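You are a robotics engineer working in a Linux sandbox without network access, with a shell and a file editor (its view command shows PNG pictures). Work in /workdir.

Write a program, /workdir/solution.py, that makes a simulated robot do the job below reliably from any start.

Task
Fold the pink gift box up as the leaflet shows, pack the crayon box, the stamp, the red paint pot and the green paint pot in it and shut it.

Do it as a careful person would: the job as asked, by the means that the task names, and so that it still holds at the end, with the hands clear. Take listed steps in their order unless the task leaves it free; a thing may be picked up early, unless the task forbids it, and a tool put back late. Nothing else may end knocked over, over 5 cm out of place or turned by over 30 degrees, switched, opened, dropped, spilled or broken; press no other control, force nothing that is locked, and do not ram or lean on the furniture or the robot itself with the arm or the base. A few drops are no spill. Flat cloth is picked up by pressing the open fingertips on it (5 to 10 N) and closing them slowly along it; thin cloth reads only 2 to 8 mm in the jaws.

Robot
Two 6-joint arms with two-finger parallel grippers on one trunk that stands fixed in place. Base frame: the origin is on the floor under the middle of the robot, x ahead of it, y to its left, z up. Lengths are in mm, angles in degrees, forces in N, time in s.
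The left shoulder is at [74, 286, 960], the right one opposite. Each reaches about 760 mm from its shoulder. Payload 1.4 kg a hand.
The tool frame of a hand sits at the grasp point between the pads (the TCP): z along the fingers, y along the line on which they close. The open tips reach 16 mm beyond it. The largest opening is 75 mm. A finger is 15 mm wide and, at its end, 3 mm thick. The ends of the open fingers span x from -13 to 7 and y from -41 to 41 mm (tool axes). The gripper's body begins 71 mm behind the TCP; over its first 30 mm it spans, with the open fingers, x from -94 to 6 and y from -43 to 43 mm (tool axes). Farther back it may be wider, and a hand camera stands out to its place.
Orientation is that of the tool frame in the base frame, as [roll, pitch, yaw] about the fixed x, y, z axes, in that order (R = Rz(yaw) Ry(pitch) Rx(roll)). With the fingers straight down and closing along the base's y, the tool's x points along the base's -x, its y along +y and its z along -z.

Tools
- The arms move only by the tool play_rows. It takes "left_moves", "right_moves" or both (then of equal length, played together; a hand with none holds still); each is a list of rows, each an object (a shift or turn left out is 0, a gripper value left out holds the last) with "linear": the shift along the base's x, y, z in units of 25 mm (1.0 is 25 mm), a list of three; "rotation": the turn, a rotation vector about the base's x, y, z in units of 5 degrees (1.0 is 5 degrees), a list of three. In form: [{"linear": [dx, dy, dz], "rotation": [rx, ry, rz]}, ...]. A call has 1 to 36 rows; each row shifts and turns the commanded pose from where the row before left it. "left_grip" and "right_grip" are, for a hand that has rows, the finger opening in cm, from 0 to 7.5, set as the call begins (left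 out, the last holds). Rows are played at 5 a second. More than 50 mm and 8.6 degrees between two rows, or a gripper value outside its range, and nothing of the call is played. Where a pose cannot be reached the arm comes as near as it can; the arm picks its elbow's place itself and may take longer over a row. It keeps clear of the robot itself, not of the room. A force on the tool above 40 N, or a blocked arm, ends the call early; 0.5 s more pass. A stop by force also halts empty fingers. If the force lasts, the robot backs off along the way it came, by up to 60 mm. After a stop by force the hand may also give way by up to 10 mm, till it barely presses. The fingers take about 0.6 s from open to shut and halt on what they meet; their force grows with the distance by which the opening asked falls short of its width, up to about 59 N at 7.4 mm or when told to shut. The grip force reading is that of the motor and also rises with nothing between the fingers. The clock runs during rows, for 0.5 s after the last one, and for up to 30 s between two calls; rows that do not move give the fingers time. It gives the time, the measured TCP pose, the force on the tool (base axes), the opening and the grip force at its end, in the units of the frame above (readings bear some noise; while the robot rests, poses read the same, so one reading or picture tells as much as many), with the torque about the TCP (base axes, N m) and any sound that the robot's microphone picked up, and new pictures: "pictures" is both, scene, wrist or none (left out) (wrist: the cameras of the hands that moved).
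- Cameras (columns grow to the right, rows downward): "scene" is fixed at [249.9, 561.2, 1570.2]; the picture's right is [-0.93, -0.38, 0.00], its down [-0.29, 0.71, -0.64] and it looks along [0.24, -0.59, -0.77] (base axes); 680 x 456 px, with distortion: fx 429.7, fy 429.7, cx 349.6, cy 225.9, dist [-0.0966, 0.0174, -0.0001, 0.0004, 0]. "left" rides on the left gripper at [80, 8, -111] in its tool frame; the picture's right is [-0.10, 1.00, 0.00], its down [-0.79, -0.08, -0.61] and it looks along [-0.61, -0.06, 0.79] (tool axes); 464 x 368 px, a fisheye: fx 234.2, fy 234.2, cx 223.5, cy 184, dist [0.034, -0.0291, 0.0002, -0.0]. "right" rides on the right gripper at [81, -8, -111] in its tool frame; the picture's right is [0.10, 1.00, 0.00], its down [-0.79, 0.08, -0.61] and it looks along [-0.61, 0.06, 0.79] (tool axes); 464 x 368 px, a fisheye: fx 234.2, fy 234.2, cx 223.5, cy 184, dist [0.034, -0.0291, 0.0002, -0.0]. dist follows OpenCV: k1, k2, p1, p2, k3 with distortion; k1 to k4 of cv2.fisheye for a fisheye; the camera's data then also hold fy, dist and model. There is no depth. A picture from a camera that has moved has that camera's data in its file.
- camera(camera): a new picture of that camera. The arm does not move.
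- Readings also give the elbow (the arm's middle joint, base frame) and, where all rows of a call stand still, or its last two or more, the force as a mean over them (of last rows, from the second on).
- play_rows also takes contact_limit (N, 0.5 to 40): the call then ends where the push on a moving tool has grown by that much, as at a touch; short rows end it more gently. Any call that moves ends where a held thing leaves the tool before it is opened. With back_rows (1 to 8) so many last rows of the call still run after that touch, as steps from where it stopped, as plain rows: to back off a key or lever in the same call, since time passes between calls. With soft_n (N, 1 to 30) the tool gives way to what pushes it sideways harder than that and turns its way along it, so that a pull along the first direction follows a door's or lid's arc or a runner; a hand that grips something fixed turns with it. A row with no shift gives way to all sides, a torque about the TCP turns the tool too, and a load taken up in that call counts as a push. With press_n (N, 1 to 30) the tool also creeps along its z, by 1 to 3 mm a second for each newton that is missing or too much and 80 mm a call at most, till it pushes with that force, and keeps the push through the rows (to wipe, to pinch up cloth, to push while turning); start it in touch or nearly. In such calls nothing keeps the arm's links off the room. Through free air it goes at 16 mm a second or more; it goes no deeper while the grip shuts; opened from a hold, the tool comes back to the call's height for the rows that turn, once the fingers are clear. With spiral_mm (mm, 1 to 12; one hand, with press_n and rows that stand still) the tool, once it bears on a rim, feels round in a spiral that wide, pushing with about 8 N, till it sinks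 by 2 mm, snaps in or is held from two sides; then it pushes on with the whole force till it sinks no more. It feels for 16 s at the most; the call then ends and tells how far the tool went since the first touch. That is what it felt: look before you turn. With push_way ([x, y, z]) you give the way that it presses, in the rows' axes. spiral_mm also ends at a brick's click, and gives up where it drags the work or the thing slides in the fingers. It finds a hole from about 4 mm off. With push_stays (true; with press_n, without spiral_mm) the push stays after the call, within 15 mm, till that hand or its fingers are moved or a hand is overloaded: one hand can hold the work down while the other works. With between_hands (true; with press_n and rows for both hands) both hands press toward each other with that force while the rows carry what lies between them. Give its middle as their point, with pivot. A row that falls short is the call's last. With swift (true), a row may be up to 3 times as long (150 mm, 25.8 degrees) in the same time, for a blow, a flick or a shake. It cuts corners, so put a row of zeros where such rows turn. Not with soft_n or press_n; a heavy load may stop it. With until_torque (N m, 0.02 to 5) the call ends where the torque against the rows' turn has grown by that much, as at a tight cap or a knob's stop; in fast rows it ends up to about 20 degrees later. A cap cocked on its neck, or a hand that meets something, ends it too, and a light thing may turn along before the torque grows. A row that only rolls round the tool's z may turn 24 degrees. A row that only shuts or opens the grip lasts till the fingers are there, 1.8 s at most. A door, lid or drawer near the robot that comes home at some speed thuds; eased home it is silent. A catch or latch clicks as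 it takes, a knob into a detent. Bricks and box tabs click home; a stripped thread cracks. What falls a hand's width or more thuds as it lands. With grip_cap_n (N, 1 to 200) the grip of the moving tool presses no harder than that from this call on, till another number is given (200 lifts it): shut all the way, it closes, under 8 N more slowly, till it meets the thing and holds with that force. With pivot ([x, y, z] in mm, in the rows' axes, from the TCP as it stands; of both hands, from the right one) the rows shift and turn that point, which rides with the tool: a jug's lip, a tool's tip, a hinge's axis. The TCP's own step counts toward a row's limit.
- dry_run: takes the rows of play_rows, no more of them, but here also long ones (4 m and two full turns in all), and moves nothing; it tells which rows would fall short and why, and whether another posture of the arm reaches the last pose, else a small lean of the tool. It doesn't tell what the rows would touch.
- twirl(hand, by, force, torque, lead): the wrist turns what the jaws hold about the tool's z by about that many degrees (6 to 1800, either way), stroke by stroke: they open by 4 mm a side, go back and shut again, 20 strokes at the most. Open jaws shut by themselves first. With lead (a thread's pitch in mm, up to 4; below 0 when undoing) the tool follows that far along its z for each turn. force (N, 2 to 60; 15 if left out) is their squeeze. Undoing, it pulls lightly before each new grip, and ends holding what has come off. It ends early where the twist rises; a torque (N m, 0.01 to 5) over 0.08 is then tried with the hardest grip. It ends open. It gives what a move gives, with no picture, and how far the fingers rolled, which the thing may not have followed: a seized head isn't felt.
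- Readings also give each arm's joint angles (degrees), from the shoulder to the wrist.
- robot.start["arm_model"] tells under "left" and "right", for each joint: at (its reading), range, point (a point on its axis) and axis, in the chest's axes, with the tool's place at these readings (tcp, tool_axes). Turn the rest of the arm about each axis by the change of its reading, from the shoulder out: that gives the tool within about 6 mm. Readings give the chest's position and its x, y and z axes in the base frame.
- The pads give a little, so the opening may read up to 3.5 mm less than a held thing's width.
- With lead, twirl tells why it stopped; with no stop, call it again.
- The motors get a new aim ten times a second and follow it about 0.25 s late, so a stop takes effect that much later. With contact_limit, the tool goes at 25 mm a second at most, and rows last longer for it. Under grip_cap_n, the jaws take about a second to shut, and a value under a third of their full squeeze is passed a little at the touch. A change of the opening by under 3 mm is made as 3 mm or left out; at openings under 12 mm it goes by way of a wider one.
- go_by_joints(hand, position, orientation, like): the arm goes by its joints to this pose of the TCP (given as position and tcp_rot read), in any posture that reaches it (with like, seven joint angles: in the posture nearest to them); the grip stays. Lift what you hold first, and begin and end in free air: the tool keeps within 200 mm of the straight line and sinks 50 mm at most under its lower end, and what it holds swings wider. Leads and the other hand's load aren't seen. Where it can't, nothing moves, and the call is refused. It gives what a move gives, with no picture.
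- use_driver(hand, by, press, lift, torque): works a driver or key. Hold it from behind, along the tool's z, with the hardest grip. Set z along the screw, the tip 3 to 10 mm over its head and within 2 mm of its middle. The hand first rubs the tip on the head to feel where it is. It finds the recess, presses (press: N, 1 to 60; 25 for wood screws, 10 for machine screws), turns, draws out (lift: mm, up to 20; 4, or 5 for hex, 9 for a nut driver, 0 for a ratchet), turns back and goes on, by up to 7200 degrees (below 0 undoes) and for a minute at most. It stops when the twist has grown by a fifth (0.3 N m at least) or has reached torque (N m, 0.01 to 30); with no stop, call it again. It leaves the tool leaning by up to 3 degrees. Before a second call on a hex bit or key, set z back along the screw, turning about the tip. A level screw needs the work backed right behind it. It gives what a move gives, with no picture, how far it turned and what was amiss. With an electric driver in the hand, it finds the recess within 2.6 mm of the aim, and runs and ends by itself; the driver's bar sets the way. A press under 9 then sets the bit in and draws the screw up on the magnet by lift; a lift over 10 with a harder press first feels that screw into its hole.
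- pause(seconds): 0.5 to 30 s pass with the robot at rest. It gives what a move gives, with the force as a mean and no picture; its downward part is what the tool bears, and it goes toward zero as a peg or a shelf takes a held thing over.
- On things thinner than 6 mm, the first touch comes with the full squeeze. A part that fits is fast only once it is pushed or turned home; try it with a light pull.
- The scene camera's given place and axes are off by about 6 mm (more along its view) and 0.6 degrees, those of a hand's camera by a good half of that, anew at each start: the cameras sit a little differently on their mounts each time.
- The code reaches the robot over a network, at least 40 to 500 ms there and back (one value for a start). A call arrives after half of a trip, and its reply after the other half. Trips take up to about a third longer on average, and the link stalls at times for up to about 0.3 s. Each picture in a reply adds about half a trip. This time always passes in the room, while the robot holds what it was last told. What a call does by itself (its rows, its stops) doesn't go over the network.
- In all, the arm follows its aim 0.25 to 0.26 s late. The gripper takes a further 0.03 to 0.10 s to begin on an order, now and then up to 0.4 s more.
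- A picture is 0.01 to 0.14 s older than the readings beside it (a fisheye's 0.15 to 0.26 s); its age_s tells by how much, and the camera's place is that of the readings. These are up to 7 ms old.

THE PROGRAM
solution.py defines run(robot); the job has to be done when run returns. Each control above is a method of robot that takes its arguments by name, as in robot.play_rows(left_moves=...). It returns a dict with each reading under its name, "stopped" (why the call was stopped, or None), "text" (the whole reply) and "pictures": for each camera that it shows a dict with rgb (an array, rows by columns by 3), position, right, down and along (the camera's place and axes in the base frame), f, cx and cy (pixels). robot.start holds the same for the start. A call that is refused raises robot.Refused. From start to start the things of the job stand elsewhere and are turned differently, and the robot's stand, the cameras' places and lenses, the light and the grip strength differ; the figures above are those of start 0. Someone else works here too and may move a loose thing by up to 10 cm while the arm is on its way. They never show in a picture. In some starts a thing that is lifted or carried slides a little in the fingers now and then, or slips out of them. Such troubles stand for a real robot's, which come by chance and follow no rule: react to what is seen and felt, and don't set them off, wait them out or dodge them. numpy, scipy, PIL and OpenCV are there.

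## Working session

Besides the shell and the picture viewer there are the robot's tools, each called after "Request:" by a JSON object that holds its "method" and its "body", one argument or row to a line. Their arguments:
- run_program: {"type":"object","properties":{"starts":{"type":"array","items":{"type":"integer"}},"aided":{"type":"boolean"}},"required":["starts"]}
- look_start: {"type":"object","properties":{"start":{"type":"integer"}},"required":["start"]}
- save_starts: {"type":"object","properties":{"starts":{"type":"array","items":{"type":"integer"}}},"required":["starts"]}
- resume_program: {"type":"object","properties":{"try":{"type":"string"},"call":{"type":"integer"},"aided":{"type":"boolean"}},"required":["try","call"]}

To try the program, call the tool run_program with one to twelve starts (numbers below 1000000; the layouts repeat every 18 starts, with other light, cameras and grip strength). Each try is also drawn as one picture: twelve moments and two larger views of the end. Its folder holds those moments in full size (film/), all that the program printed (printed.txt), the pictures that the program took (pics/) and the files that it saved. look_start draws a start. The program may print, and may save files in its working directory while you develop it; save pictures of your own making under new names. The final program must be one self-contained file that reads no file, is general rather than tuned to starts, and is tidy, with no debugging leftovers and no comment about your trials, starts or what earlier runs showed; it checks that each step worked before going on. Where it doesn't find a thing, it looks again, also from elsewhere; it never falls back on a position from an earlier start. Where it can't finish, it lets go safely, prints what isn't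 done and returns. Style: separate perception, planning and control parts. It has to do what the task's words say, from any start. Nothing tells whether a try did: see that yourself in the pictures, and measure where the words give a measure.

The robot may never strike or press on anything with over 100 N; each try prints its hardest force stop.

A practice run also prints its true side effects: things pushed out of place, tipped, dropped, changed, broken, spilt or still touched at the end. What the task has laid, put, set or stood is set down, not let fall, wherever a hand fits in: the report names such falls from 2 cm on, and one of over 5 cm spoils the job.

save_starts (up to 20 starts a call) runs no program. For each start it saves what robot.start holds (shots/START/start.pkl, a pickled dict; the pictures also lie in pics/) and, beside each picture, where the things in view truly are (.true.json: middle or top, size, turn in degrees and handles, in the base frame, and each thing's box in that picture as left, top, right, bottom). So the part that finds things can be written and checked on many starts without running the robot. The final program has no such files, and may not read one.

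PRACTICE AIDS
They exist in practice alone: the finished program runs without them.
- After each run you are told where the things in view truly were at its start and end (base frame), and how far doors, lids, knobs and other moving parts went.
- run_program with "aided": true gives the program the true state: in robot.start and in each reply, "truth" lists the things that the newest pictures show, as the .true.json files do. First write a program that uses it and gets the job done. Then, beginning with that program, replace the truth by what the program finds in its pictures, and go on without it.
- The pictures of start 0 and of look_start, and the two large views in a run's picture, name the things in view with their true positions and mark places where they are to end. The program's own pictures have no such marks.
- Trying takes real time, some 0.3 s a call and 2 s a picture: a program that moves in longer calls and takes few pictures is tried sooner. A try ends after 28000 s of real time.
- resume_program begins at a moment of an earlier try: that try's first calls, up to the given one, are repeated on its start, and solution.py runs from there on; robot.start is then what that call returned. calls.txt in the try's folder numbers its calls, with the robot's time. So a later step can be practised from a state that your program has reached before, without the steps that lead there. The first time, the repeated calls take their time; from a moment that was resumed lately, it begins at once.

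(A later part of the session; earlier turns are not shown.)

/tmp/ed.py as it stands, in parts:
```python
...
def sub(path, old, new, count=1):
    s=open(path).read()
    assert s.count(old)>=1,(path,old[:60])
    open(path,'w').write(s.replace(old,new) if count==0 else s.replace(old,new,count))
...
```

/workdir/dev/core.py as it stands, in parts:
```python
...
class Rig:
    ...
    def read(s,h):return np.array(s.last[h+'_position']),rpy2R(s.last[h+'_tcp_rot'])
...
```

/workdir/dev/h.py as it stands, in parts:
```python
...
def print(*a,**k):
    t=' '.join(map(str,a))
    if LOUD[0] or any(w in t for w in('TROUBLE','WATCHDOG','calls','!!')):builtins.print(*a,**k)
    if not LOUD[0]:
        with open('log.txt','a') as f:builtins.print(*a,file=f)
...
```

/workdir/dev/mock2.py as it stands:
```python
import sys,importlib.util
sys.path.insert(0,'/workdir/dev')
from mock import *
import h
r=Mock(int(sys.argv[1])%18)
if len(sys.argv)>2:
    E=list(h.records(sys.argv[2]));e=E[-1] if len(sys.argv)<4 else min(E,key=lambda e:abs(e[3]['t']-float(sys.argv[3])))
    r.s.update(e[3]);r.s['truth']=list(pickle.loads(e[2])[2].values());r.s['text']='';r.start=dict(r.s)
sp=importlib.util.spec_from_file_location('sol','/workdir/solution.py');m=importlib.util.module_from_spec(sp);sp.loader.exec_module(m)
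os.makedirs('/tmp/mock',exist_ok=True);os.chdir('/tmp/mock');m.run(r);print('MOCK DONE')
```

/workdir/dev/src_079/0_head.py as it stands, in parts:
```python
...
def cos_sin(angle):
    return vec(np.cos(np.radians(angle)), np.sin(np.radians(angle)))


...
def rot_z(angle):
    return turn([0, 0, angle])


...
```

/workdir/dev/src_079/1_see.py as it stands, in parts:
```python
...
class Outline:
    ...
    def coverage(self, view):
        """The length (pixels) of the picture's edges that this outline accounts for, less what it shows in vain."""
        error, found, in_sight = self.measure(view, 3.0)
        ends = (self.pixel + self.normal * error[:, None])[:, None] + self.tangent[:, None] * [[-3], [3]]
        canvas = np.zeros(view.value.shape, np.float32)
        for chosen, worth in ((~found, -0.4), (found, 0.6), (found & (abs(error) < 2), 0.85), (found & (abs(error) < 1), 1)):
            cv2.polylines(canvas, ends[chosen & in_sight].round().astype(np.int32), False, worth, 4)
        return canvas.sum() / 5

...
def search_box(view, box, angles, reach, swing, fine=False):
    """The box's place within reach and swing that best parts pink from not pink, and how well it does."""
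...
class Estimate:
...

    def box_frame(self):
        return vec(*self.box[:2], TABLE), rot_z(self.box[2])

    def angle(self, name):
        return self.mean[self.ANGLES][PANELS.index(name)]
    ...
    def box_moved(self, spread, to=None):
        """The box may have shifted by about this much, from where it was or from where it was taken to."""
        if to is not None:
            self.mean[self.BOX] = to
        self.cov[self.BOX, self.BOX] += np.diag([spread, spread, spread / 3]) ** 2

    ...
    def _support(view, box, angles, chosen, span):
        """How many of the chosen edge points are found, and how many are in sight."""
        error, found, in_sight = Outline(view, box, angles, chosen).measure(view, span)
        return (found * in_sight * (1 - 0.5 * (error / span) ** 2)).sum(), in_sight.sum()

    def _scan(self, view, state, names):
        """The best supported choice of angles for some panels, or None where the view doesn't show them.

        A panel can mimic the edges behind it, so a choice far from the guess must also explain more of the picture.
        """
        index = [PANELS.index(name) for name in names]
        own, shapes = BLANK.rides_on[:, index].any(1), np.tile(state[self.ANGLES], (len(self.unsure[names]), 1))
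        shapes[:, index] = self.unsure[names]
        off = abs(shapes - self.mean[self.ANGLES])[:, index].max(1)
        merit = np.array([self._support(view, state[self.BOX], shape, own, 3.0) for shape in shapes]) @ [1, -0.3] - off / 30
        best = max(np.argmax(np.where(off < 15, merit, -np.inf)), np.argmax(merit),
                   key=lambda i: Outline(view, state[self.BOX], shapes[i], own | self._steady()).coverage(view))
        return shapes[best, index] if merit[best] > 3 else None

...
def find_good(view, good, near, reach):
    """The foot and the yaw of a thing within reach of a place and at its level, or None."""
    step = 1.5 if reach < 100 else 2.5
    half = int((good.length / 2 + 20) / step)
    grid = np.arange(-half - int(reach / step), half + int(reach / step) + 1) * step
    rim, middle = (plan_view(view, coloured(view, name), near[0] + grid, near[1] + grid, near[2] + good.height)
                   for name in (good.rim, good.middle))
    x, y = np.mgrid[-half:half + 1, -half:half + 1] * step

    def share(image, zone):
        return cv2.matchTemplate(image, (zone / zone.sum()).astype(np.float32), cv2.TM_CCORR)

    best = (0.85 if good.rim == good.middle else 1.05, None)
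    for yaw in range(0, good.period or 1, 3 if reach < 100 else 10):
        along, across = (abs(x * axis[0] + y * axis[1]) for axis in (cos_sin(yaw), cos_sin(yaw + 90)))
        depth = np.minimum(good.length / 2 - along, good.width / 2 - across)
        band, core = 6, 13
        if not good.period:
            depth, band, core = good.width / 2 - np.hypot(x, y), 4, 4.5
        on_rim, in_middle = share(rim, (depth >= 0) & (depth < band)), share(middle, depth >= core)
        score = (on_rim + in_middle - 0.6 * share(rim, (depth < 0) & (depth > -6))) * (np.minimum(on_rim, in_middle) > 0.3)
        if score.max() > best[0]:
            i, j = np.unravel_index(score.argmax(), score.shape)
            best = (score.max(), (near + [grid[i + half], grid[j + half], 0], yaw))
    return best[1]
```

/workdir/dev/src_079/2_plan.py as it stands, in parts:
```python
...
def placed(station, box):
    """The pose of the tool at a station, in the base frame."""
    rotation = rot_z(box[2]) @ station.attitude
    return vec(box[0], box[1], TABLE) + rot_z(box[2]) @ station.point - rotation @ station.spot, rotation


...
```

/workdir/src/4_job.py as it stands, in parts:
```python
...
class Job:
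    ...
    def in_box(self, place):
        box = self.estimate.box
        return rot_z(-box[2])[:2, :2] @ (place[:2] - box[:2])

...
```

```bash
cd /workdir && cat src/4_job.py
```

```text
# ======================================================================================
# The job: each step is played, looked at and repeated where it fell short
# ======================================================================================

class Job:
    def __init__(self, robot):
        self.estimate = Estimate()
        self.arms = Arms(robot, self.estimate)
        self.press = 27.5
        self.places = {}
        self.seen = {}

    # ---- Looking

    def angles(self):
        return {name: self.estimate.angle(name) for name in PANELS}

    def glance(self, hand):
        self.arms.settle(hand)
        return self.estimate.absorb(self.arms.picture(hand), hand, self.arms.joints(hand), self.arms.gap(hand))

    def view_from(self, hand, station):
        self.arms.attempt(hand, [Stroke([station], 75, rest=1)])
        return self.glance(hand)

    def look(self, hand, target=(0, 0), height=120):
        """Updates the estimate from where the hand is and, if that does not show enough, from elsewhere."""
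        if self.glance(hand) and not self.estimate.unsure:
            return
        for attempt, station in enumerate(viewpoints(vec(*target), hand, self.estimate.box, height)[:4]):
            if self.view_from(hand, station) and (not self.estimate.unsure or attempt > 0):
                self.estimate.unsure.clear()
                return
        raise Trouble('the box was not found')

    def approach(self, hand, plan):
        """Goes to where a plan begins, looks from there, and gives the plan as it then stands."""
        first = plan()[0]
        self.arms.play(hand, [first._replace(stations=first.stations[:1], rest=1)])
        self.estimate.box_moved(3)
        self.glance(hand)
        return plan()

    def learn_arm(self, hand, target):
        """Views of the box in several postures tell the arm's errors. Gives how many of them showed it."""
        box, shown = self.estimate.box, 0
        to_shoulder = rot_z(-box[2]) @ (shoulder(hand) - placed(Station(vec(*target, 0), np.eye(3)), box)[0])
        heading = np.degrees(np.arctan2(to_shoulder[1], to_shoulder[0]))
        for roll, lean, height in ((80, 0, 130), (0, -20, 100), (-80, 20, 90), (0, 0, 80)):
            camera = cos_sin(heading + roll)
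            station = Station(vec(*(target - 30 * camera), height), attitude(camera, cos_sin(heading + 90), lean))
            if joint_margin(placed(station, box), hand) > 9:
                shown += self.view_from(hand, station)
        return shown

    def find_box(self):
        self.arms.play('right', overhead(300, -330, 190), BASE_FRAME)
        for aside in (None, (300, 480, 200), (320, -20, 200)):
            if aside:
                self.arms.play('left', overhead(*aside), BASE_FRAME)
            scene = self.arms.picture('scene')
            self.places = box_places(table_edge(scene))
            self.estimate.box_moved(15 if aside else 0, search_box(scene, vec(430, 210, 0), np.zeros(len(PANELS)), 200, 48)[1])
            self.glance('left')
            if self.learn_arm('left', vec(-30, -40)) >= 2:
                return
        raise Trouble('the box was not found')

    # ---- Holding and sliding the box

    def park(self, hand):
        self.arms.play(hand, overhead(0, -170, 130, 0) if hand == 'left' else overhead(40, 330, 150, 0))

    def hold(self, hand, plan):
        self.arms.hold(hand, self.approach(hand, lambda: plan[0]), plan[1])

    def clear_of_trunk(self):
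        """Drags a blank that lies too near for the hand to get at its near side."""
        for _ in range(3):
            box = self.estimate.box
            if box[0] > 385:
                return
            shift = vec(410 - box[0], 0, 0)
            self.arms.attempt('left', drag(box, shift), BASE_FRAME, 75)
            self.estimate.box_moved(15, box + shift)
            self.look('left')

    def slide_box(self, hand, grips, goals):
        """Takes the box by a raised wall, with the handiest of these grips, and slides it through these places."""
        for _ in range(3):
            grip = max(grips, key=lambda grip: least_margin([Stroke(slide_path(grip, self.estimate.box, goals))],
                                                            hand, BASE_FRAME))
            def above():
                return within_reach(grip._replace(point=grip.point + 70 * UP), hand, self.estimate.box)

            self.arms.play(hand, self.approach(hand, lambda: [Stroke([above()], 36), Stroke([grip], pace=25),
                                                              Stroke([], 0, cap=22)]))
            with suppress(Halted):
                self.arms.play(hand, [Stroke(slide_path(grip, self.estimate.box, goals), pace=40, cap=22, rest=1)],
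                               BASE_FRAME)
            self.estimate.box_moved(8, gripped_box(grip, self.arms.station(hand, BASE_FRAME), goals[-1]))
            self.arms.play(hand, [Stroke([], 36), Stroke([above()], pace=40, rest=1)])
            self.look(hand)
            if (abs(self.estimate.box - goals[-1]) < [25, 25, 10]).all():
                return
            goals = [goal for goal in goals[:-1] if goal[2] < self.estimate.box[2]] + goals[-1:]
        raise Trouble('the box could not be slid')

    def slide_by_side(self, name, goals):
        self.slide_box('left', [wall_grip(name, self.estimate.angle(name), side, 17) for side in (-1, 1)], goals)

    # ---- Folding

    def pinch(self, name, end):
        """One round of pinching a panel up. Tells whether it was overfolded, and None if the hand was halted."""
        def plan():
            return max((pinch_round(name, self.estimate.angle(name), end, side, self.press) for side in (-1, 1)),
                       key=lambda choice: least_margin(choice[0][:1], 'left', self.estimate.box))

        if self.estimate.angle(name) < 6:
            self.approach('left', lambda: plan()[0])
        angle, (strokes, overfolds) = self.estimate.angle(name), plan()
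        if not self.arms.attempt('left', strokes, gap=75):
            self.press, overfolds = max(self.press - 1.5, 23), False
        self.estimate.box_moved(3)
        self.estimate.panel_moved(name, 0.69 * end - 30 if overfolds else angle + 14, angle - 8, 105)
        for ear in (other for other in PANELS if HINGES[other][0] == name and 'ear' in other and overfolds):
            self.estimate.panel_moved(ear, self.estimate.angle(ear), spread=3)
        self.look('left', HINGES[name][1])
        return overfolds

    def crease(self, name, wanted, end, ease=4):
        """Folds a panel over, in rounds, till it springs back to no less than the wanted angle."""
        for _ in range(14):
            if self.estimate.angle(name) >= wanted:
                return
            if self.pinch(name, end):
                wanted -= ease
        raise Trouble(f'the {name} does not stay up')

    def fold_near_side(self):
        self.clear_of_trunk()
        self.crease('side-', 84, 163, 2)

    def fold_near_wing(self):
        clear = vec(self.places['wing'][0][0], min(self.estimate.box[1] + 60, 380), 0)
        self.slide_by_side('side-', [clear] + self.places['wing'])
        self.crease('wing-', 86, 171, 1.5)

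    def turn_box(self):
        self.slide_by_side('side-', self.places['turn'])

    def fold_other_side(self):
        self.crease('side+', 82, 163, 2)
        self.crease('wing+', 86, 171, 1.5)
        self.crease('flap', 50, 114)
        self.slide_by_side('side+', self.places['front'])

    def tuck_ear(self, hand, name, wanted):
        side = HINGES[name][0]
        for tries in range(3):
            if self.estimate.angle(name) > wanted - 3 * tries:
                return
            self.arms.attempt(hand, self.approach(
                hand, lambda: ear_fold(name, self.estimate.angle(side), self.estimate.angle(name))), gap=45)
            self.estimate.box_moved(3)
            self.estimate.panel_moved(side, self.estimate.angle(side), spread=2)
            self.estimate.panel_moved(name, min(wanted + 4, 90), -4, 104)
            self.look(hand, (0, np.sign(HINGES[name][1][1]) * 140))
        if self.estimate.angle(name) < 69:
            raise Trouble(f'the {name} does not stay in')

    def lift_strip(self):
        for _ in range(4):
            if strip_edge(self.angles())[1] > 36:
                return
            self.arms.attempt('right', self.approach('right', lambda: strip_lift(self.angles())), gap=60)
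            self.estimate.panel_moved('top', self.estimate.angle('top') + 3)
            self.estimate.panel_moved('front', 30, -2, 60)
            self.look('right', (0, 150))
        raise Trouble('the front strip could not be lifted')

    def fold_front_ears(self):
        self.park('left')
        self.learn_arm('right', vec(10, 150))
        self.park('right')
        self.pinch('top', 0)
        self.hold('left', hold_down((0, -30), attitude((1, 0), (0, -1), 25), 30))
        for mark in '-+':
            self.tuck_ear('right', 'front ear' + mark, 78)
        self.lift_strip()

    def roll_strip(self):
        """Raises the strip against a braced side wall and rolls it over the ears."""
        self.arms.let_go('left')
        self.hold('left', brace(30))
        self.estimate.panel_moved('side+', 89)
        angles = self.angles()
        strokes, bend = (wall_raise(angles), 4) if angles['top'] + angles['inner'] < 30 else bent_wall_raise(angles)
        self.arms.play('right', strokes)
        if not self.arms.follow('right', wall_roll(bend)):
            raise Halted('the strip jams')

    def squeeze_wall(self):
        """Tells whether the jaws came down to the doubled wall's thickness."""
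        for _ in range(3):
            self.arms.play('right', [Stroke([], 25)])
            self.arms.steer('right', [astride_wall(z) for z in (14, 11, 11, 11)], np.zeros(3), 14)
            self.arms.play('right', wall_squeeze())
            squeezed = self.arms.gap('right') < 12
            if squeezed:
                with suppress(Halted):
                    self.arms.play('right', wall_seat())
                break
        self.arms.attempt('right', wall_release(), gap=30)
        return squeezed

    def wall_stands(self, doubled):
        """Looks at the front wall, which has sprung back or, if it has been doubled, may stand."""
        self.arms.let_go('left')
        self.park('left')
        inners = (62, 56, 66) if doubled else (40, 48, 56, 63, 32, 23, 14, 3)
        sprung = [(front, top, inner) for front in range(52, 32, -4) for top in (57, 50, 43, 36, 26, 8)
                  for inner in inners]
        self.estimate.panels_moved(('front', 'top', 'inner'), [(90, 76, 103), (89, 84, 95)] * doubled + sprung)
        for name in ('side-', 'side+', 'front ear-', 'front ear+'):
            self.estimate.panel_moved(name, self.estimate.angle(name))
        self.estimate.box_moved(3)
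        self.look('right', (0, 120))
        return self.estimate.angle('front') > 75

    def lock_wall(self):
        """Presses on the standing wall and tells whether both its tabs have clicked into the floor."""
        for force in (22, 29):
            self.arms.attempt('right', self.approach('right', lambda: wall_press(force)), gap=70)
            if self.arms.clicks >= 2:
                for name in ('front', 'top', 'inner', 'side-', 'side+', 'front ear-', 'front ear+'):
                    self.estimate.panel_moved(name, 89.5, spread=1)
                return True
        return False

    def fold_front_wall(self):
        standing = doubled = False
        for _ in range(5):
            try:
                if standing:
                    self.arms.play('right', [Stroke([on_strip((56.5, z), 0, 30) for z in (90, 55, 25)], 30, 25)])
                else:
                    self.roll_strip()
                doubled |= self.squeeze_wall()
            except Halted:
                self.arms.withdraw('right', 50)
            standing = self.wall_stands(doubled)
            if standing:
                if self.lock_wall():
                    return
                standing = self.wall_stands(doubled)
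            self.park('right')
        raise Trouble('the front wall does not lock')

    def lid_slope(self):
        return self.estimate.angle('back') + self.estimate.angle('lid')

    def lift_lid(self):
        """Lifts the lid off the table, so that a finger gets under it."""
        for _ in range(3):
            if self.lid_slope() > 8:
                return
            self.arms.attempt('left', self.approach('left', lambda: lid_lift(self.angles())), gap=60)
            self.estimate.panel_moved('back', 11, -2, 40)
            self.look('left', (0, -200))
        raise Trouble('the lid could not be lifted')

    def raise_back_wall(self):
        """Folds the back ears in and the back wall up. It springs halfway back, which leaves the box open to pack."""
        self.slide_box('right', [Station(vec(0, 73, 20), attitude((1, 0)))], self.places['pack'])
        for wanted in (85, 91, 94):
            self.hold('right', hold_down((0, 12), attitude((1, 0), (0, 1), 35), 22))
            for mark in '-+':
                self.tuck_ear('left', 'back ear' + mark, wanted)
            self.lift_lid()
            slope = max(self.lid_slope() - 0.2 * self.estimate.angle('lid'), 15)
            self.arms.attempt('left', lid_approach(slope, 0) + lid_push(slope, 126, 0) + lid_push(126, 60, 0, 0)
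                              + [Stroke([on_lid(60, 0, clear=30)])])
            self.arms.let_go('right')
            self.estimate.box_moved(3)
            raised = [(back, lid) for back in (50, 46, 54, 42, 58) for lid in range(13, 46, 6)]
            self.estimate.panels_moved(('back', 'lid'), raised + [(4, lid) for lid in range(4, 60, 3)])
            self.look('right', (0, 30))
            if self.estimate.angle('back') > 30:
                return
        raise Trouble('the back wall jams under its ears')

    # ---- Packing

    def in_box(self, place):
        box = self.estimate.box
        return rot_z(-box[2])[:2, :2] @ (place[:2] - box[:2])

    def spot(self, name, near, reach):
        """Notes all things that the right hand's camera shows. Gives the foot and yaw of this one, or None."""
        self.arms.settle('right')
        view = self.estimate.locate(self.arms.picture('right'), 'right', self.arms.joints('right'))
        found = {other: find_good(view, good, vec(*near[:2], BOARD), 330) for other, good in GOODS.items()}
        found[name] = find_good(view, GOODS[name], near, reach) or found[name]
        for other, rough in found.items():
            if rough:
                level = CARD if (abs(self.in_box(rough[0])) < [86, 76]).all() else BOARD
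                self.seen[other] = find_good(view, GOODS[other], vec(*rough[0][:2], level), 20) or rough
        return found[name] and self.seen[name]

    def search(self, name):
        """Finds a thing, from one place after another."""
        box = self.estimate.box
        lookouts = [(400, -220), (box[0] + 20, box[1] - 50), (480, -330), (300, -330), (470, -120), (380, -480)]
        for x, y in lookouts:
            self.arms.attempt('right', overhead(x, y, 130), BASE_FRAME)
            found = self.spot(name, vec(x, y, BOARD), 330)
            if found:
                return found
        raise Trouble(f'the {name} was not found')

    def is_packed(self, name, place, yaw):
        good, turned = GOODS[name], yaw - self.estimate.box[2]
        extent = abs(cos_sin(turned)) * good.length + abs(cos_sin(turned + 90)) * good.width if good.period else good.width
        return (abs(self.in_box(place) - [0, -5]) + extent / 2 < [79, 63]).all()

    def pack(self, name):
        good, deeper = GOODS[name], 0
        found = self.seen.get(name) or self.search(name)
        for _ in range(10):
            place, yaw = found
            if self.is_packed(name, place, yaw):
                return
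            heading = best_heading(good, place, yaw, [seen[0] for other, seen in self.seen.items() if other != name])
            if heading is None:
                self.arms.attempt('right', draw_nearer(good, place, yaw), BASE_FRAME)
                found = self.spot(name, place, 90) or self.search(name)
                continue
            self.arms.play('right', pick_up(good, place, heading)[:1], BASE_FRAME)
            found = self.spot(name, place, 40)
            if found and np.linalg.norm(found[0] - place) < 25 and abs(wrap(found[1] - yaw, good.period or 1)) < 20:
                place, heading = found[0], heading + wrap(found[1] - yaw, good.period or 1)
                if self.carry(good, pick_up(good, place - UP * deeper, heading)):
                    place = placed(Station(vec(*good.place, 0), np.eye(3), np.zeros(3)), self.estimate.box)[0] * [1, 1, 0]
                else:
                    deeper = 4
                found = self.spot(name, place + UP * CARD, 40)
            found = found or self.search(name)
        raise Trouble(f'the {name} could not be packed')

    def carry(self, good, picking):
        """Takes a thing and sets it in the box. False if it was missed or lost on the way."""
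        laying, leaving = put_down(good, self.estimate.box)
        try:
            self.arms.play('right', picking[:3], BASE_FRAME)
            for strokes, frame in ((picking[3:], BASE_FRAME), (laying[:1], None), (laying[1:], None)):
                if abs(self.arms.gap('right') - good.width + 1) > 8:
                    raise Halted('nothing is held')
                self.arms.play('right', strokes, frame, carrying=True)
        except Halted:
            self.arms.withdraw('right', good.width + 16)
            return False
        self.arms.play('right', leaving)
        self.estimate.box_moved(4)
        self.glance('right')
        return True

    def pack_goods(self):
        """Packs one thing after another, and again those that a last look does not show in the box."""
        missing = list(GOODS)
        for _ in range(3):
            for name in missing:
                self.pack(name)
            missing = [name for name in GOODS if not self.is_packed(name, *self.seen[name])]
            if not missing:
                return
        raise Trouble(f'the {missing[0]} does not stay in the box')

    # ---- Shutting

    def lower_lid(self):
        """The left hand pushes the lid nearly shut while the right one keeps the box from sliding."""
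        slope = min(self.lid_slope() - 8, 130)
        self.arms.play('right', [Stroke([fence(110, 130), fence(95, 40)], 0, 35), Stroke([fence(79, 38)], pace=15)])
        self.arms.play('left', lid_approach(slope, LID_GAP) + lid_push(slope, TUCK_SLOPE - 3, LID_GAP))
        self.arms.steer('left', [astride_lid(y, TUCK_SLOPE, push, 2.3) for y, push in ((-22, 1), (-16, 2), (-16, 2))],
                        np.zeros(3), 3)
        self.arms.play('right', [Stroke([fence(102, 42), shoehorn(104)], pace=20, rest=1)])
        self.estimate.box_moved(4)
        self.estimate.panel_moved('back', 87, spread=2)
        self.estimate.panel_moved('lid', TUCK_SLOPE - 87, 58, 94)
        self.glance('right')

    def tuck_flap(self, depth):
        """The right hand bends the flap in to this Y, and the left one, which backs the box, lowers the lid."""
        def left_y():
            return self.arms.station('left', self.estimate.box, astride_lid(0, 180, 0, 0).spot).point[1]

        y, left_extra, right_extra = left_y(), np.zeros(3), np.zeros(3)
        for reach, slope, push in flap_tuck(depth):
            left_extra = self.arms.steer('left', [astride_lid(y, slope, 1 + 0.5 * push, 2.3 + 0.6 * push)], left_extra)
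            right_extra = self.arms.steer('right', [shoehorn(reach + left_y() - y, push)], right_extra)
        self.arms.play('right', [Stroke([shoehorn(depth + 6), shoehorn(100)], pace=12)])
        self.arms.play('left', lid_press(y))

    def lid_is_shut(self):
        """Looks at the lid, which has sprung back, stands ajar or lies shut."""
        sprung = [(back, lid, 62) for back in (54, 48, 60) for lid in (55, 50, 60, 45, 40, 32, 24, 14)]
        hooked = [(85, lid, 62) for lid in range(50, 82, 4)] + [(86, lid, 86) for lid in range(80, 99, 3)]
        self.estimate.panels_moved(('back', 'lid', 'flap'), sprung + hooked)
        self.estimate.box_moved(8)
        self.look('right', (0, 120), 150)
        return self.lid_slope() > 175

    def shut_lid(self):
        """Only the flap's spring holds the lid, so the flap is bent no farther than it takes to get it in."""
        for depth in (65.5, 64, 62, 60):
            try:
                self.lower_lid()
                self.tuck_flap(depth)
            except Halted:
                self.arms.withdraw('left', LID_GAP)
                self.arms.withdraw('right', 0)
            self.park('left')
            self.arms.play('right', [Stroke([Station(vec(0, 130, 150), attitude((1, 0), (0, 1), 10))], 75, rest=1)])
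            if self.lid_is_shut():
                return
        raise Trouble('the lid does not stay shut')

    # ---- The whole

    def stand_clear(self):
        for hand in HANDS:
            with suppress(Halted):
                self.arms.let_go(hand)
            self.arms.withdraw(hand, 75)

    def carry_out(self, step):
        """Does a step. If a hand is halted on the way, both stand clear, the box is looked for and it starts anew."""
        for _ in range(2):
            with suppress(Halted):
                return step()
            self.stand_clear()
            self.estimate.box_moved(20)
            self.look('left')
        return step()

    def steps(self):
        return [('finding the box', self.find_box), ('the near side wall', self.fold_near_side),
                ('the near lid wing', self.fold_near_wing), ('turning the box', self.turn_box),
                ('the other side wall, lid wing and the flap', self.fold_other_side),
                ('the front ears', self.fold_front_ears), ('the front wall', self.fold_front_wall),
                ('the back wall', self.raise_back_wall), ('packing', self.pack_goods),
                ('shutting the lid', self.shut_lid)]


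def run(robot):
    job = Job(robot)
    steps = job.steps()
    try:
        while steps:
            job.carry_out(steps[0][1])
            del steps[0]
        print('The box is folded, packed and shut.')
    except Trouble as trouble:
        print(f'Stopped because {trouble}. Not done: {"; ".join(name for name, _ in steps)}.')
    job.stand_clear()
```

```bash
cd /workdir && awk 'length>120 {print FILENAME": "FNR": "length}' src/*.py; cat src/[0-9]_*.py > /tmp/all.py; python3 - <<'E'
import ast,re
src=open('/tmp/all.py').read()
t=ast.parse(src)
names=set()
for n in ast.walk(t):
    if isinstance(n,(ast.FunctionDef,ast.ClassDef)): names.add(n.name)
for n in t.body:
    if isinstance(n,ast.Assign):
        for x in n.targets:
            for y in ast.walk(x):
                if isinstance(y,ast.Name): names.add(y.id)
for n in sorted(names):
    c=len(re.findall(r'\b'+n+r'\b',src))
    if c<2: print('unused',n)
E
python3 -m pyflakes /tmp/all.py 2>&1 | head; grep -n box_frame -r dev/*.py | head; cat dev/all.sh; cat dev/harness_solution.py; ls start0 start0/pics; ls | head -40
```

```text
src/1_see.py: 158: 125
src/1_see.py: 298: 124
src/1_see.py: 409: 123
src/4_job.py: 65: 127
src/4_job.py: 327: 123
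src/4_job.py: 347: 122
unused box_frame
python3.13: No module named pyflakes
#!/bin/bash
cd /workdir
for i in ${@:-0 1 2 3 4 5 6 7 8 9 10 11 12 13 14 15 16 17}; do echo "--- $i $(timeout 100 python3 dev/mock2.py $i 2>&1 | grep -v -e '^==' -e '^  -- ' -e 'squeezed True' -e '^calls' -e 'MOCK DONE' -e 'mock: unr' -e TRUE -e ' tip \[' | awk '{k=$1$2$4$5; if(!(k in s)){print; s[k]=1}}' | tail -6)"; done
import sys
sys.path.insert(0,'/workdir/dev')
from h import *
def plan(j):
    for _,step in j.steps():
        s=step.__name__
        print('==',s,'call',j.spy.n,'t',j.spy.last['t'])
        j.watch={'fold_front_wall':('right',4),'shut_lid':('right',2)}.get(s)
        j.carry_out(step);j.watch=None;j.true(s)
    j.stand_clear();j.spy.pause(seconds=20);j.true('later')
def run(robot):main(robot,plan,None,4000,False)
start0:
pics

start0/pics:
000_left.json
000_left.png
000_right.json
000_right.png
000_scene.json
000_scene.png
dev
pics
runs
shots
solution.py
src
start0
```

```bash
cd /workdir && cat dev/h.py; cat /tmp/ed.py
```

```text
"""practice harness: loads src/*.py, spies on the robot, keeps checkpoints"""
import glob,pickle,time,sys,os,threading
for _f in sorted(glob.glob('/workdir/src/[0-9]_*.py')):exec(compile(open(_f).read(),_f,'exec'))
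import builtins
cv2.setNumThreads(1)
LOUD=[True]
def print(*a,**k):
    t=' '.join(map(str,a))
    if LOUD[0] or any(w in t for w in('TROUBLE','WATCHDOG','calls','!!')):builtins.print(*a,**k)
    if not LOUD[0]:
        with open('log.txt','a') as f:builtins.print(*a,file=f)
np.set_printoptions(precision=1,suppress=True,linewidth=170)
TN={'front':'front wall','top':'wall top','inner':'inner wall','back':'back wall','lid':'lid','flap':'lid flap'}
for _m,_w in(('-','right'),('+','left')):TN.update({'side'+_m:_w+' side','front ear'+_m:_w+' front ear','back ear'+_m:_w+' back ear','wing'+_m:_w+' lid wing'})
SH={n:''.join(w[0] for w in n.strip('+-').split())+n[-1] if n[-1] in'+-' else n for n in PANELS}
def watchdog(spy,total,idle=400):
    t0=time.time()
    def w():
        for _ in range(100000):
            time.sleep(2)
            if time.time()-t0>total or time.time()-spy.beat>idle:
                print('WATCHDOG',flush=True);import faulthandler;faulthandler.dump_traceback(sys.stderr)
                import _thread;_thread.interrupt_main();time.sleep(20);os._exit(3)
    threading.Thread(target=w,daemon=True).start()
def key(r):return np.r_[r['t']*.3,r['left_position'],r['right_position'],r['left_finger_gap']*.3,r['right_finger_gap']*.3]
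class Spy:
    def __init__(s,robot,total=1500):
        s.r=robot;s.start=robot.start;s.Refused=robot.Refused;s.last=robot.start;s.truth={};s.fresh={};s.job=None;s.beat=time.time();s.n=0;s.blob=None;s.snaps=0
        s.note(robot.start);watchdog(s,total);s.f=open('ck.pkl','wb');s.mock=type(robot).__name__=='Mock'
    def note(s,r):
        s.beat=time.time()
        if 'left_position' in r:s.last=r
        if r.get('truth'):s.fresh={x['name']:x for x in r['truth']};s.truth.update(s.fresh)
    def keep(s):
        j=s.job
        if j is None:return
        blob=pickle.dumps(({k:v for k,v in j.__dict__.items() if k not in('arms','estimate')},j.estimate.__dict__,s.truth))
        pickle.dump((key(s.last),{k:v for k,v in j.arms.__dict__.items() if k not in('robot','estimate','readings')},None if blob==s.blob else blob,{k:v for k,v in s.last.items() if k not in('pictures','truth','arm_model')}),s.f);s.blob=blob;s.f.flush()
    def __getattr__(s,name):
        def call(**k):
            s.keep();r=getattr(s.r,name)(**k);s.note(r);s.n+=1
            for l in r['text'].split('\n'):
                if ':' not in l[:26] and 'joints allow' not in l and l.strip() and name!='camera' or any(w in l for w in('sound','click','reach','short','heard')):print('   >>',s.n,l[:170])
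            if name=='camera' and not s.mock:
                p=dict(r['pictures'][k['camera']]);p['rgb']=cv2.imencode('.png',p['rgb'])[1]
                pickle.dump(dict(cam=k['camera'],pic=p,last={k:v for k,v in s.last.items() if k!='pictures'},truth=s.truth,est=s.job.estimate.__dict__),open('snap%03d.pkl'%s.snaps,'wb'))
            s.snaps+=name=='camera'
            return r
        return call
    def restore(s,run):
        best=None
        for e in records(run):
            d=abs(e[0]-key(s.start)).max()
            if best is None or d<=best[0]+1e-6:best=(d,e)
        j=s.job;a,b,t=pickle.loads(best[1][2]);j.__dict__.update(a);j.estimate.__dict__.update(b);j.arms.__dict__.update(best[1][1]);s.truth={**t,**s.truth};print('restored %.1f'%best[0])
def records(run):
    f=open(min(glob.glob('/workdir/runs/%s*/ck.pkl'%(run if type(run)==str else '%03d_'%run)),key=len),'rb');blob=None
    for _ in range(5000):
        try:e=pickle.load(f)
        except EOFError:return
        blob=e[2] or blob;yield e[0],e[1],blob,e[3]
_aim=Arms.aim
def _aim2(s,hand,station,box):
    m=joint_margin(placed(station,box),hand)
    if m<2:print('   MARGIN',hand,round(m,1),station.point,inverse(placed(station,box),hand))
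    return _aim(s,hand,station,box)
Arms.aim=_aim2
def balls(pose,hand):
    P=arm_chain(inverse(pose,hand),hand)[0];B=[np.c_[pose[0]+HAND_BALLS[:,:3]@pose[1].T,HAND_BALLS[:,3]]]
    for a,b,r in((1,2,42),(2,3,36),(3,4,36)):B.append(np.c_[np.linspace(P[a],P[b],8),np.full(8,r)])
    return np.vstack(B)
def apart(L,R):
    a,b=balls(L,'left'),balls(R,'right');return (np.linalg.norm(a[:,None,:3]-b[None,:,:3],axis=-1)-a[:,None,3]-b[None,:,3]).min()
_rows0=Arms._rows
def _rows2(s,hand,poses,pace):
    rows=_rows0(s,hand,poses,pace)
    if DevJob.spy.mock:
        o=s.command['left' if hand=='right' else 'right'];m=999
        for P,R in rows:m=min(m,apart((P,R),o) if hand=='left' else apart(o,(P,R)))
        if m<int(os.environ.get('NEAR',15)):print('   NEAR',hand,[f.name for f in __import__('traceback').extract_stack() if '4_job' in f.filename or 'solution' in f.filename][2:],round(m),P)
    return rows
Arms._rows=_rows2
_mk=Arms._make_up
def _mk2(s,hand,goal,box,extra,most):
    here,ex=_mk(s,hand,goal,box,extra,most);j=DevJob.spy.job
    if not j.spy.mock:
        print('   f',hand[0],here.round(),'lag',(goal.point-here).round(),'F',(goal.force+extra)[1:],'gap %.0f gf %.0f'%(s.gap(hand),s.readings[hand+'_gripper_force']))
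        j.nf=getattr(j,'nf',0)+1
        if getattr(j,'watch',None) and j.nf%j.watch[1]==0:j.true('',j.watch[0])
    return here,ex
Arms._make_up=_mk2
_ma=Estimate._match
def _ma2(s,view,arm):
    r=_ma(s,view,arm);s.quality=r[1];return r
Estimate._match=_ma2
def true_box(T):b=T['pink gift box'];return vec(*b['centre'][:2],b['yaw']-180)
class DevJob(Job):
    def __init__(s,robot,run=None,total=1500):
        spy=Spy(robot,total);super().__init__(spy);spy.job=s;DevJob.spy=spy
        if run is not None and robot.start['t']>0:spy.restore(run)
    def glance(s,hand):
        E=s.estimate;un=[n for k in E.unsure for n in k]
        if s.spy.mock:E.unsure.clear();s.arms.clicks+=1;return True
        ok=super().glance(hand);T=s.spy.truth;txt=''
        if T:
            e=E.box-true_box(T);e[2]=wrap(e[2]);F=s.spy.fresh;txt=str(e)
            for n in PANELS:
                a=F.get('pink gift box '+TN[n],{}).get('now')
                if a is not None and(n in un or abs(a-E.angle(n))>4):txt+=' %s %.0f/%.0f'%(SH[n],E.angle(n),a)
        else:txt=str(E.box)+' '.join(' %s %.0f'%(SH[n],E.angle(n)) for n in un)
        print(' see%d'%(s.spy.snaps-1),'t%.0f'%s.spy.last['t'],hand[0],'ok' if ok else 'NO','%.2f'%E.quality,txt,'?%s'%list(E.unsure) if E.unsure else '');return ok
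    def spot(s,name,near,reach):
        if s.spy.mock:
            t=s.spy.truth[name];k=s.__dict__.setdefault('mk',{}).setdefault(name,[vec(*t['centre'][:2],8),t['yaw']])
            if reach==90:k[0]=k[0]-50*unit(k[0]-vec(60,-300,8))
            if near[1]>-20:k[:]=[near,s.estimate.box[2]]
            s.seen[name]=tuple(k)
            return tuple(k)
        r=super().spot(name,near,reach);t=s.spy.fresh.get(name)
        print(' spot%d'%(s.spy.snaps-1),'t%.0f'%s.spy.last['t'],name[:5],r and(r[0],r[1],s.in_box(r[0]) if r[0][1]>-30 else ''),'err %s %.0f'%(r[0][:2]-t['centre'][:2],wrap(r[1]-t['yaw'],GOODS[name].period or 1)) if t and r else '');return r
    def carry(s,good,picking):
        g=Arms.gap
        if s.spy.mock:Arms.gap=lambda s,h:good.width
        r=super().carry(good,picking);Arms.gap=g
        return r
    def true(s,tag='',cam='scene',adopt=False):
        if not s.spy.truth:return
        s.spy.camera(camera=cam);F=s.spy.fresh;T=s.spy.truth
        A={n:F['pink gift box '+TN[n]]['now'] for n in PANELS if 'pink gift box '+TN[n] in F}
        print(' TRUE%d'%(s.spy.snaps-1),tag,true_box(T),'z',T['pink gift box']['centre'][2],' '.join('%s=%.0f'%(SH[n],a) for n,a in A.items() if abs(a-getattr(s,'shown',{}).get(n,0))>.9))
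        s.shown={**getattr(s,'shown',{}),**{n:a for n,a in A.items() if abs(a-getattr(s,'shown',{}).get(n,0))>.9}}
        if adopt:
            for n,a in A.items():s.estimate.panel_moved(n,a,spread=1);s.estimate.unsure.pop((n,),None)
    def lower_lid(s):print('  -- lower_lid call',s.spy.n);super().lower_lid();s.true('lowered')
    def tuck_flap(s,d):print('  -- tuck',d,'call',s.spy.n);super().tuck_flap(d);s.true('pressed','right')
    def lid_is_shut(s):
        r=super().lid_is_shut()
        if s.spy.mock:s.nl=getattr(s,'nl',0)+1;return s.nl>1
        print('  shut?',r,[round(s.estimate.angle(n)) for n in('back','lid','flap')]);s.true('checked');return r
    def stand_clear(s):print('  -- stand_clear call',s.spy.n);super().stand_clear()
    def park(s,h):
        if getattr(s,'watch',None):s.true('before park')
        super().park(h)
    def squeeze_wall(s):
        g=Arms.gap
        if s.spy.mock:Arms.gap=lambda s,h:8
        r=super().squeeze_wall();Arms.gap=g;print('  squeezed',r);return r
    def sync(s,h):
        L=s.spy.last;s.arms.readings=s.spy.go_by_joints(hand=h,position=list(L[h+'_position']),orientation=list(L[h+'_tcp_rot']),like=list(L[h+'_joint angles']))
        r=L[h+'_tcp_rot'];s.arms.command[h]=(vec(*L[h+'_position']),rot_z(r[2])@rot_y(r[1])@rot_x(r[0]))
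    def st(s,tag,h):
        x=s.arms.station(h,s.estimate.box);L=s.spy.last
        print('  ',tag,h[0],'tip',x.point,'lean',-np.degrees(np.arcsin(x.attitude[:2,2])),'F',rot_z(-s.estimate.box[2])@L[h+'_ft_force'],'gap',L[h+'_finger_gap'],'gf',L[h+'_gripper_force'],'t%.0f'%L['t'])
    def trace(s,h,strokes,cam=None,skip=0):
        for i,k in enumerate(strokes):
            s.arms.play(h,[k])
            if i>=skip:
                s.st('s%d'%i,h)
                if cam:s.true('',cam)
def split(strokes,n=1):
    out=[]
    for k in strokes:
        S=k.stations
        out+=[k._replace(stations=S[i:i+n]) for i in range(0,len(S),n)] or [k]
    return out
def main(robot,plan,run=None,total=1500,loud=True):
    LOUD[0]=loud or type(robot).__name__=='Mock'
    j=DevJob(robot,run,total);t0=time.time()
    try:plan(j)
    except Trouble as e:print('TROUBLE',e)
    j.spy.keep();print('calls',j.spy.n,'t',j.spy.last['t'],'real %.0f cpu %.0f'%(time.time()-t0,time.process_time()))
def _spy_on(name):
    f=globals()[name]
    def g(*a,**k):
        j=DevJob.spy.job
        if not j.spy.mock:j.st(name,'right');j.true(name,'right')
        return f(*a,**k)
    globals()[name]=g
for _n in('wall_seat','wall_release','lid_press'):_spy_on(_n)
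import re
def sub(path, old, new, count=1):
    s=open(path).read()
    assert s.count(old)>=1,(path,old[:60])
    open(path,'w').write(s.replace(old,new) if count==0 else s.replace(old,new,count))
def between(path, start, end, new):
    s=open(path).read();i=s.index(start);j=s.index(end,i) if end else len(s)
    open(path,'w').write(s[:i]+new+s[j:])
```

```bash
cd /workdir && python3 - <<'E'
import sys; sys.path.insert(0,'/tmp')
from ed import *
sub('src/1_see.py','''    def box_frame(self):
        return vec(*self.box[:2], TABLE), rot_z(self.box[2])

''','')
sub('src/1_see.py','''        for chosen, worth in ((~found, -0.4), (found, 0.6), (found & (abs(error) < 2), 0.85), (found & (abs(error) < 1), 1)):
''','''        close, exact = found & (abs(error) < 2), found & (abs(error) < 1)
        for chosen, worth in ((~found, -0.4), (found, 0.6), (close, 0.85), (exact, 1)):
''')
sub('src/1_see.py','''        merit = np.array([self._support(view, state[self.BOX], shape, own, 3.0) for shape in shapes]) @ [1, -0.3] - off / 30
''','''        support = np.array([self._support(view, state[self.BOX], shape, own, 3.0) for shape in shapes])
        merit = support @ [1, -0.3] - off / 30
''')
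sub('src/1_see.py','''        score = (on_rim + in_middle - 0.6 * share(rim, (depth < 0) & (depth > -6))) * (np.minimum(on_rim, in_middle) > 0.3)
''','''        beyond = share(rim, (depth < 0) & (depth > -6))
        score = (on_rim + in_middle - 0.6 * beyond) * (np.minimum(on_rim, in_middle) > 0.3)
''')
sub('src/4_job.py','''            self.estimate.box_moved(15 if aside else 0, search_box(scene, vec(430, 210, 0), np.zeros(len(PANELS)), 200, 48)[1])
''','''            _, rough = search_box(scene, *BLANK_SEARCH)
            self.estimate.box_moved(15 if aside else 0, rough)
''')
sub('src/4_job.py','''class Job:
''','''# The flat blank is sought all over the left hand's part of the table: middle, angles, reach and swing.
BLANK_SEARCH = vec(430, 210, 0), np.zeros(len(PANELS)), 200, 48


class Job:
''')
sub('src/4_job.py','''        extent = abs(cos_sin(turned)) * good.length + abs(cos_sin(turned + 90)) * good.width if good.period else good.width
        return (abs(self.in_box(place) - [0, -5]) + extent / 2 < [79, 63]).all()
''','''        extent = abs(cos_sin(turned)) * good.length + abs(cos_sin(turned + 90)) * good.width
        return (abs(self.in_box(place) - [0, -5]) + (extent if good.period else good.width) / 2 < [79, 63]).all()
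''')
sub('src/4_job.py','''                    place = placed(Station(vec(*good.place, 0), np.eye(3), np.zeros(3)), self.estimate.box)[0] * [1, 1, 0]
''','''                    place = vec(*self.on_table(good.place), 0)
''')
sub('src/4_job.py','''    def in_box(self, place):
        box = self.estimate.box
        return rot_z(-box[2])[:2, :2] @ (place[:2] - box[:2])
''','''    def in_box(self, place):
        box = self.estimate.box
        return rot_z(-box[2])[:2, :2] @ (place[:2] - box[:2])

    def on_table(self, place):
        box = self.estimate.box
        return box[:2] + rot_z(box[2])[:2, :2] @ place
''')
sub('src/4_job.py','''                                                            hand, BASE_FRAME))
            def above():''','''                                                            hand, BASE_FRAME))

            def above():''')
E
awk 'length>120 {print FILENAME": "FNR": "length}' src/*.py; cp dev/harness_solution.py solution.py; timeout 400 dev/all.sh 0 5 11
```

```text
--- 0 
--- 5 
--- 11 
```

View /workdir/start0/pics/000_scene.png

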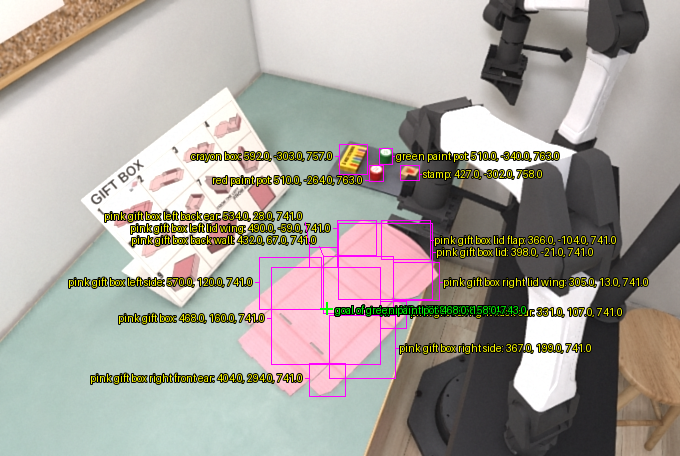

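```bash
cd /workdir && cat src/[0-9]_*.py > solution.py && python3 -c "import ast;ast.parse(open('solution.py').read())" && wc solution.py && rm -rf dev/src_080 && cp -r src dev/src_080
```

```text
 1812 10977 90401 solution.py
```

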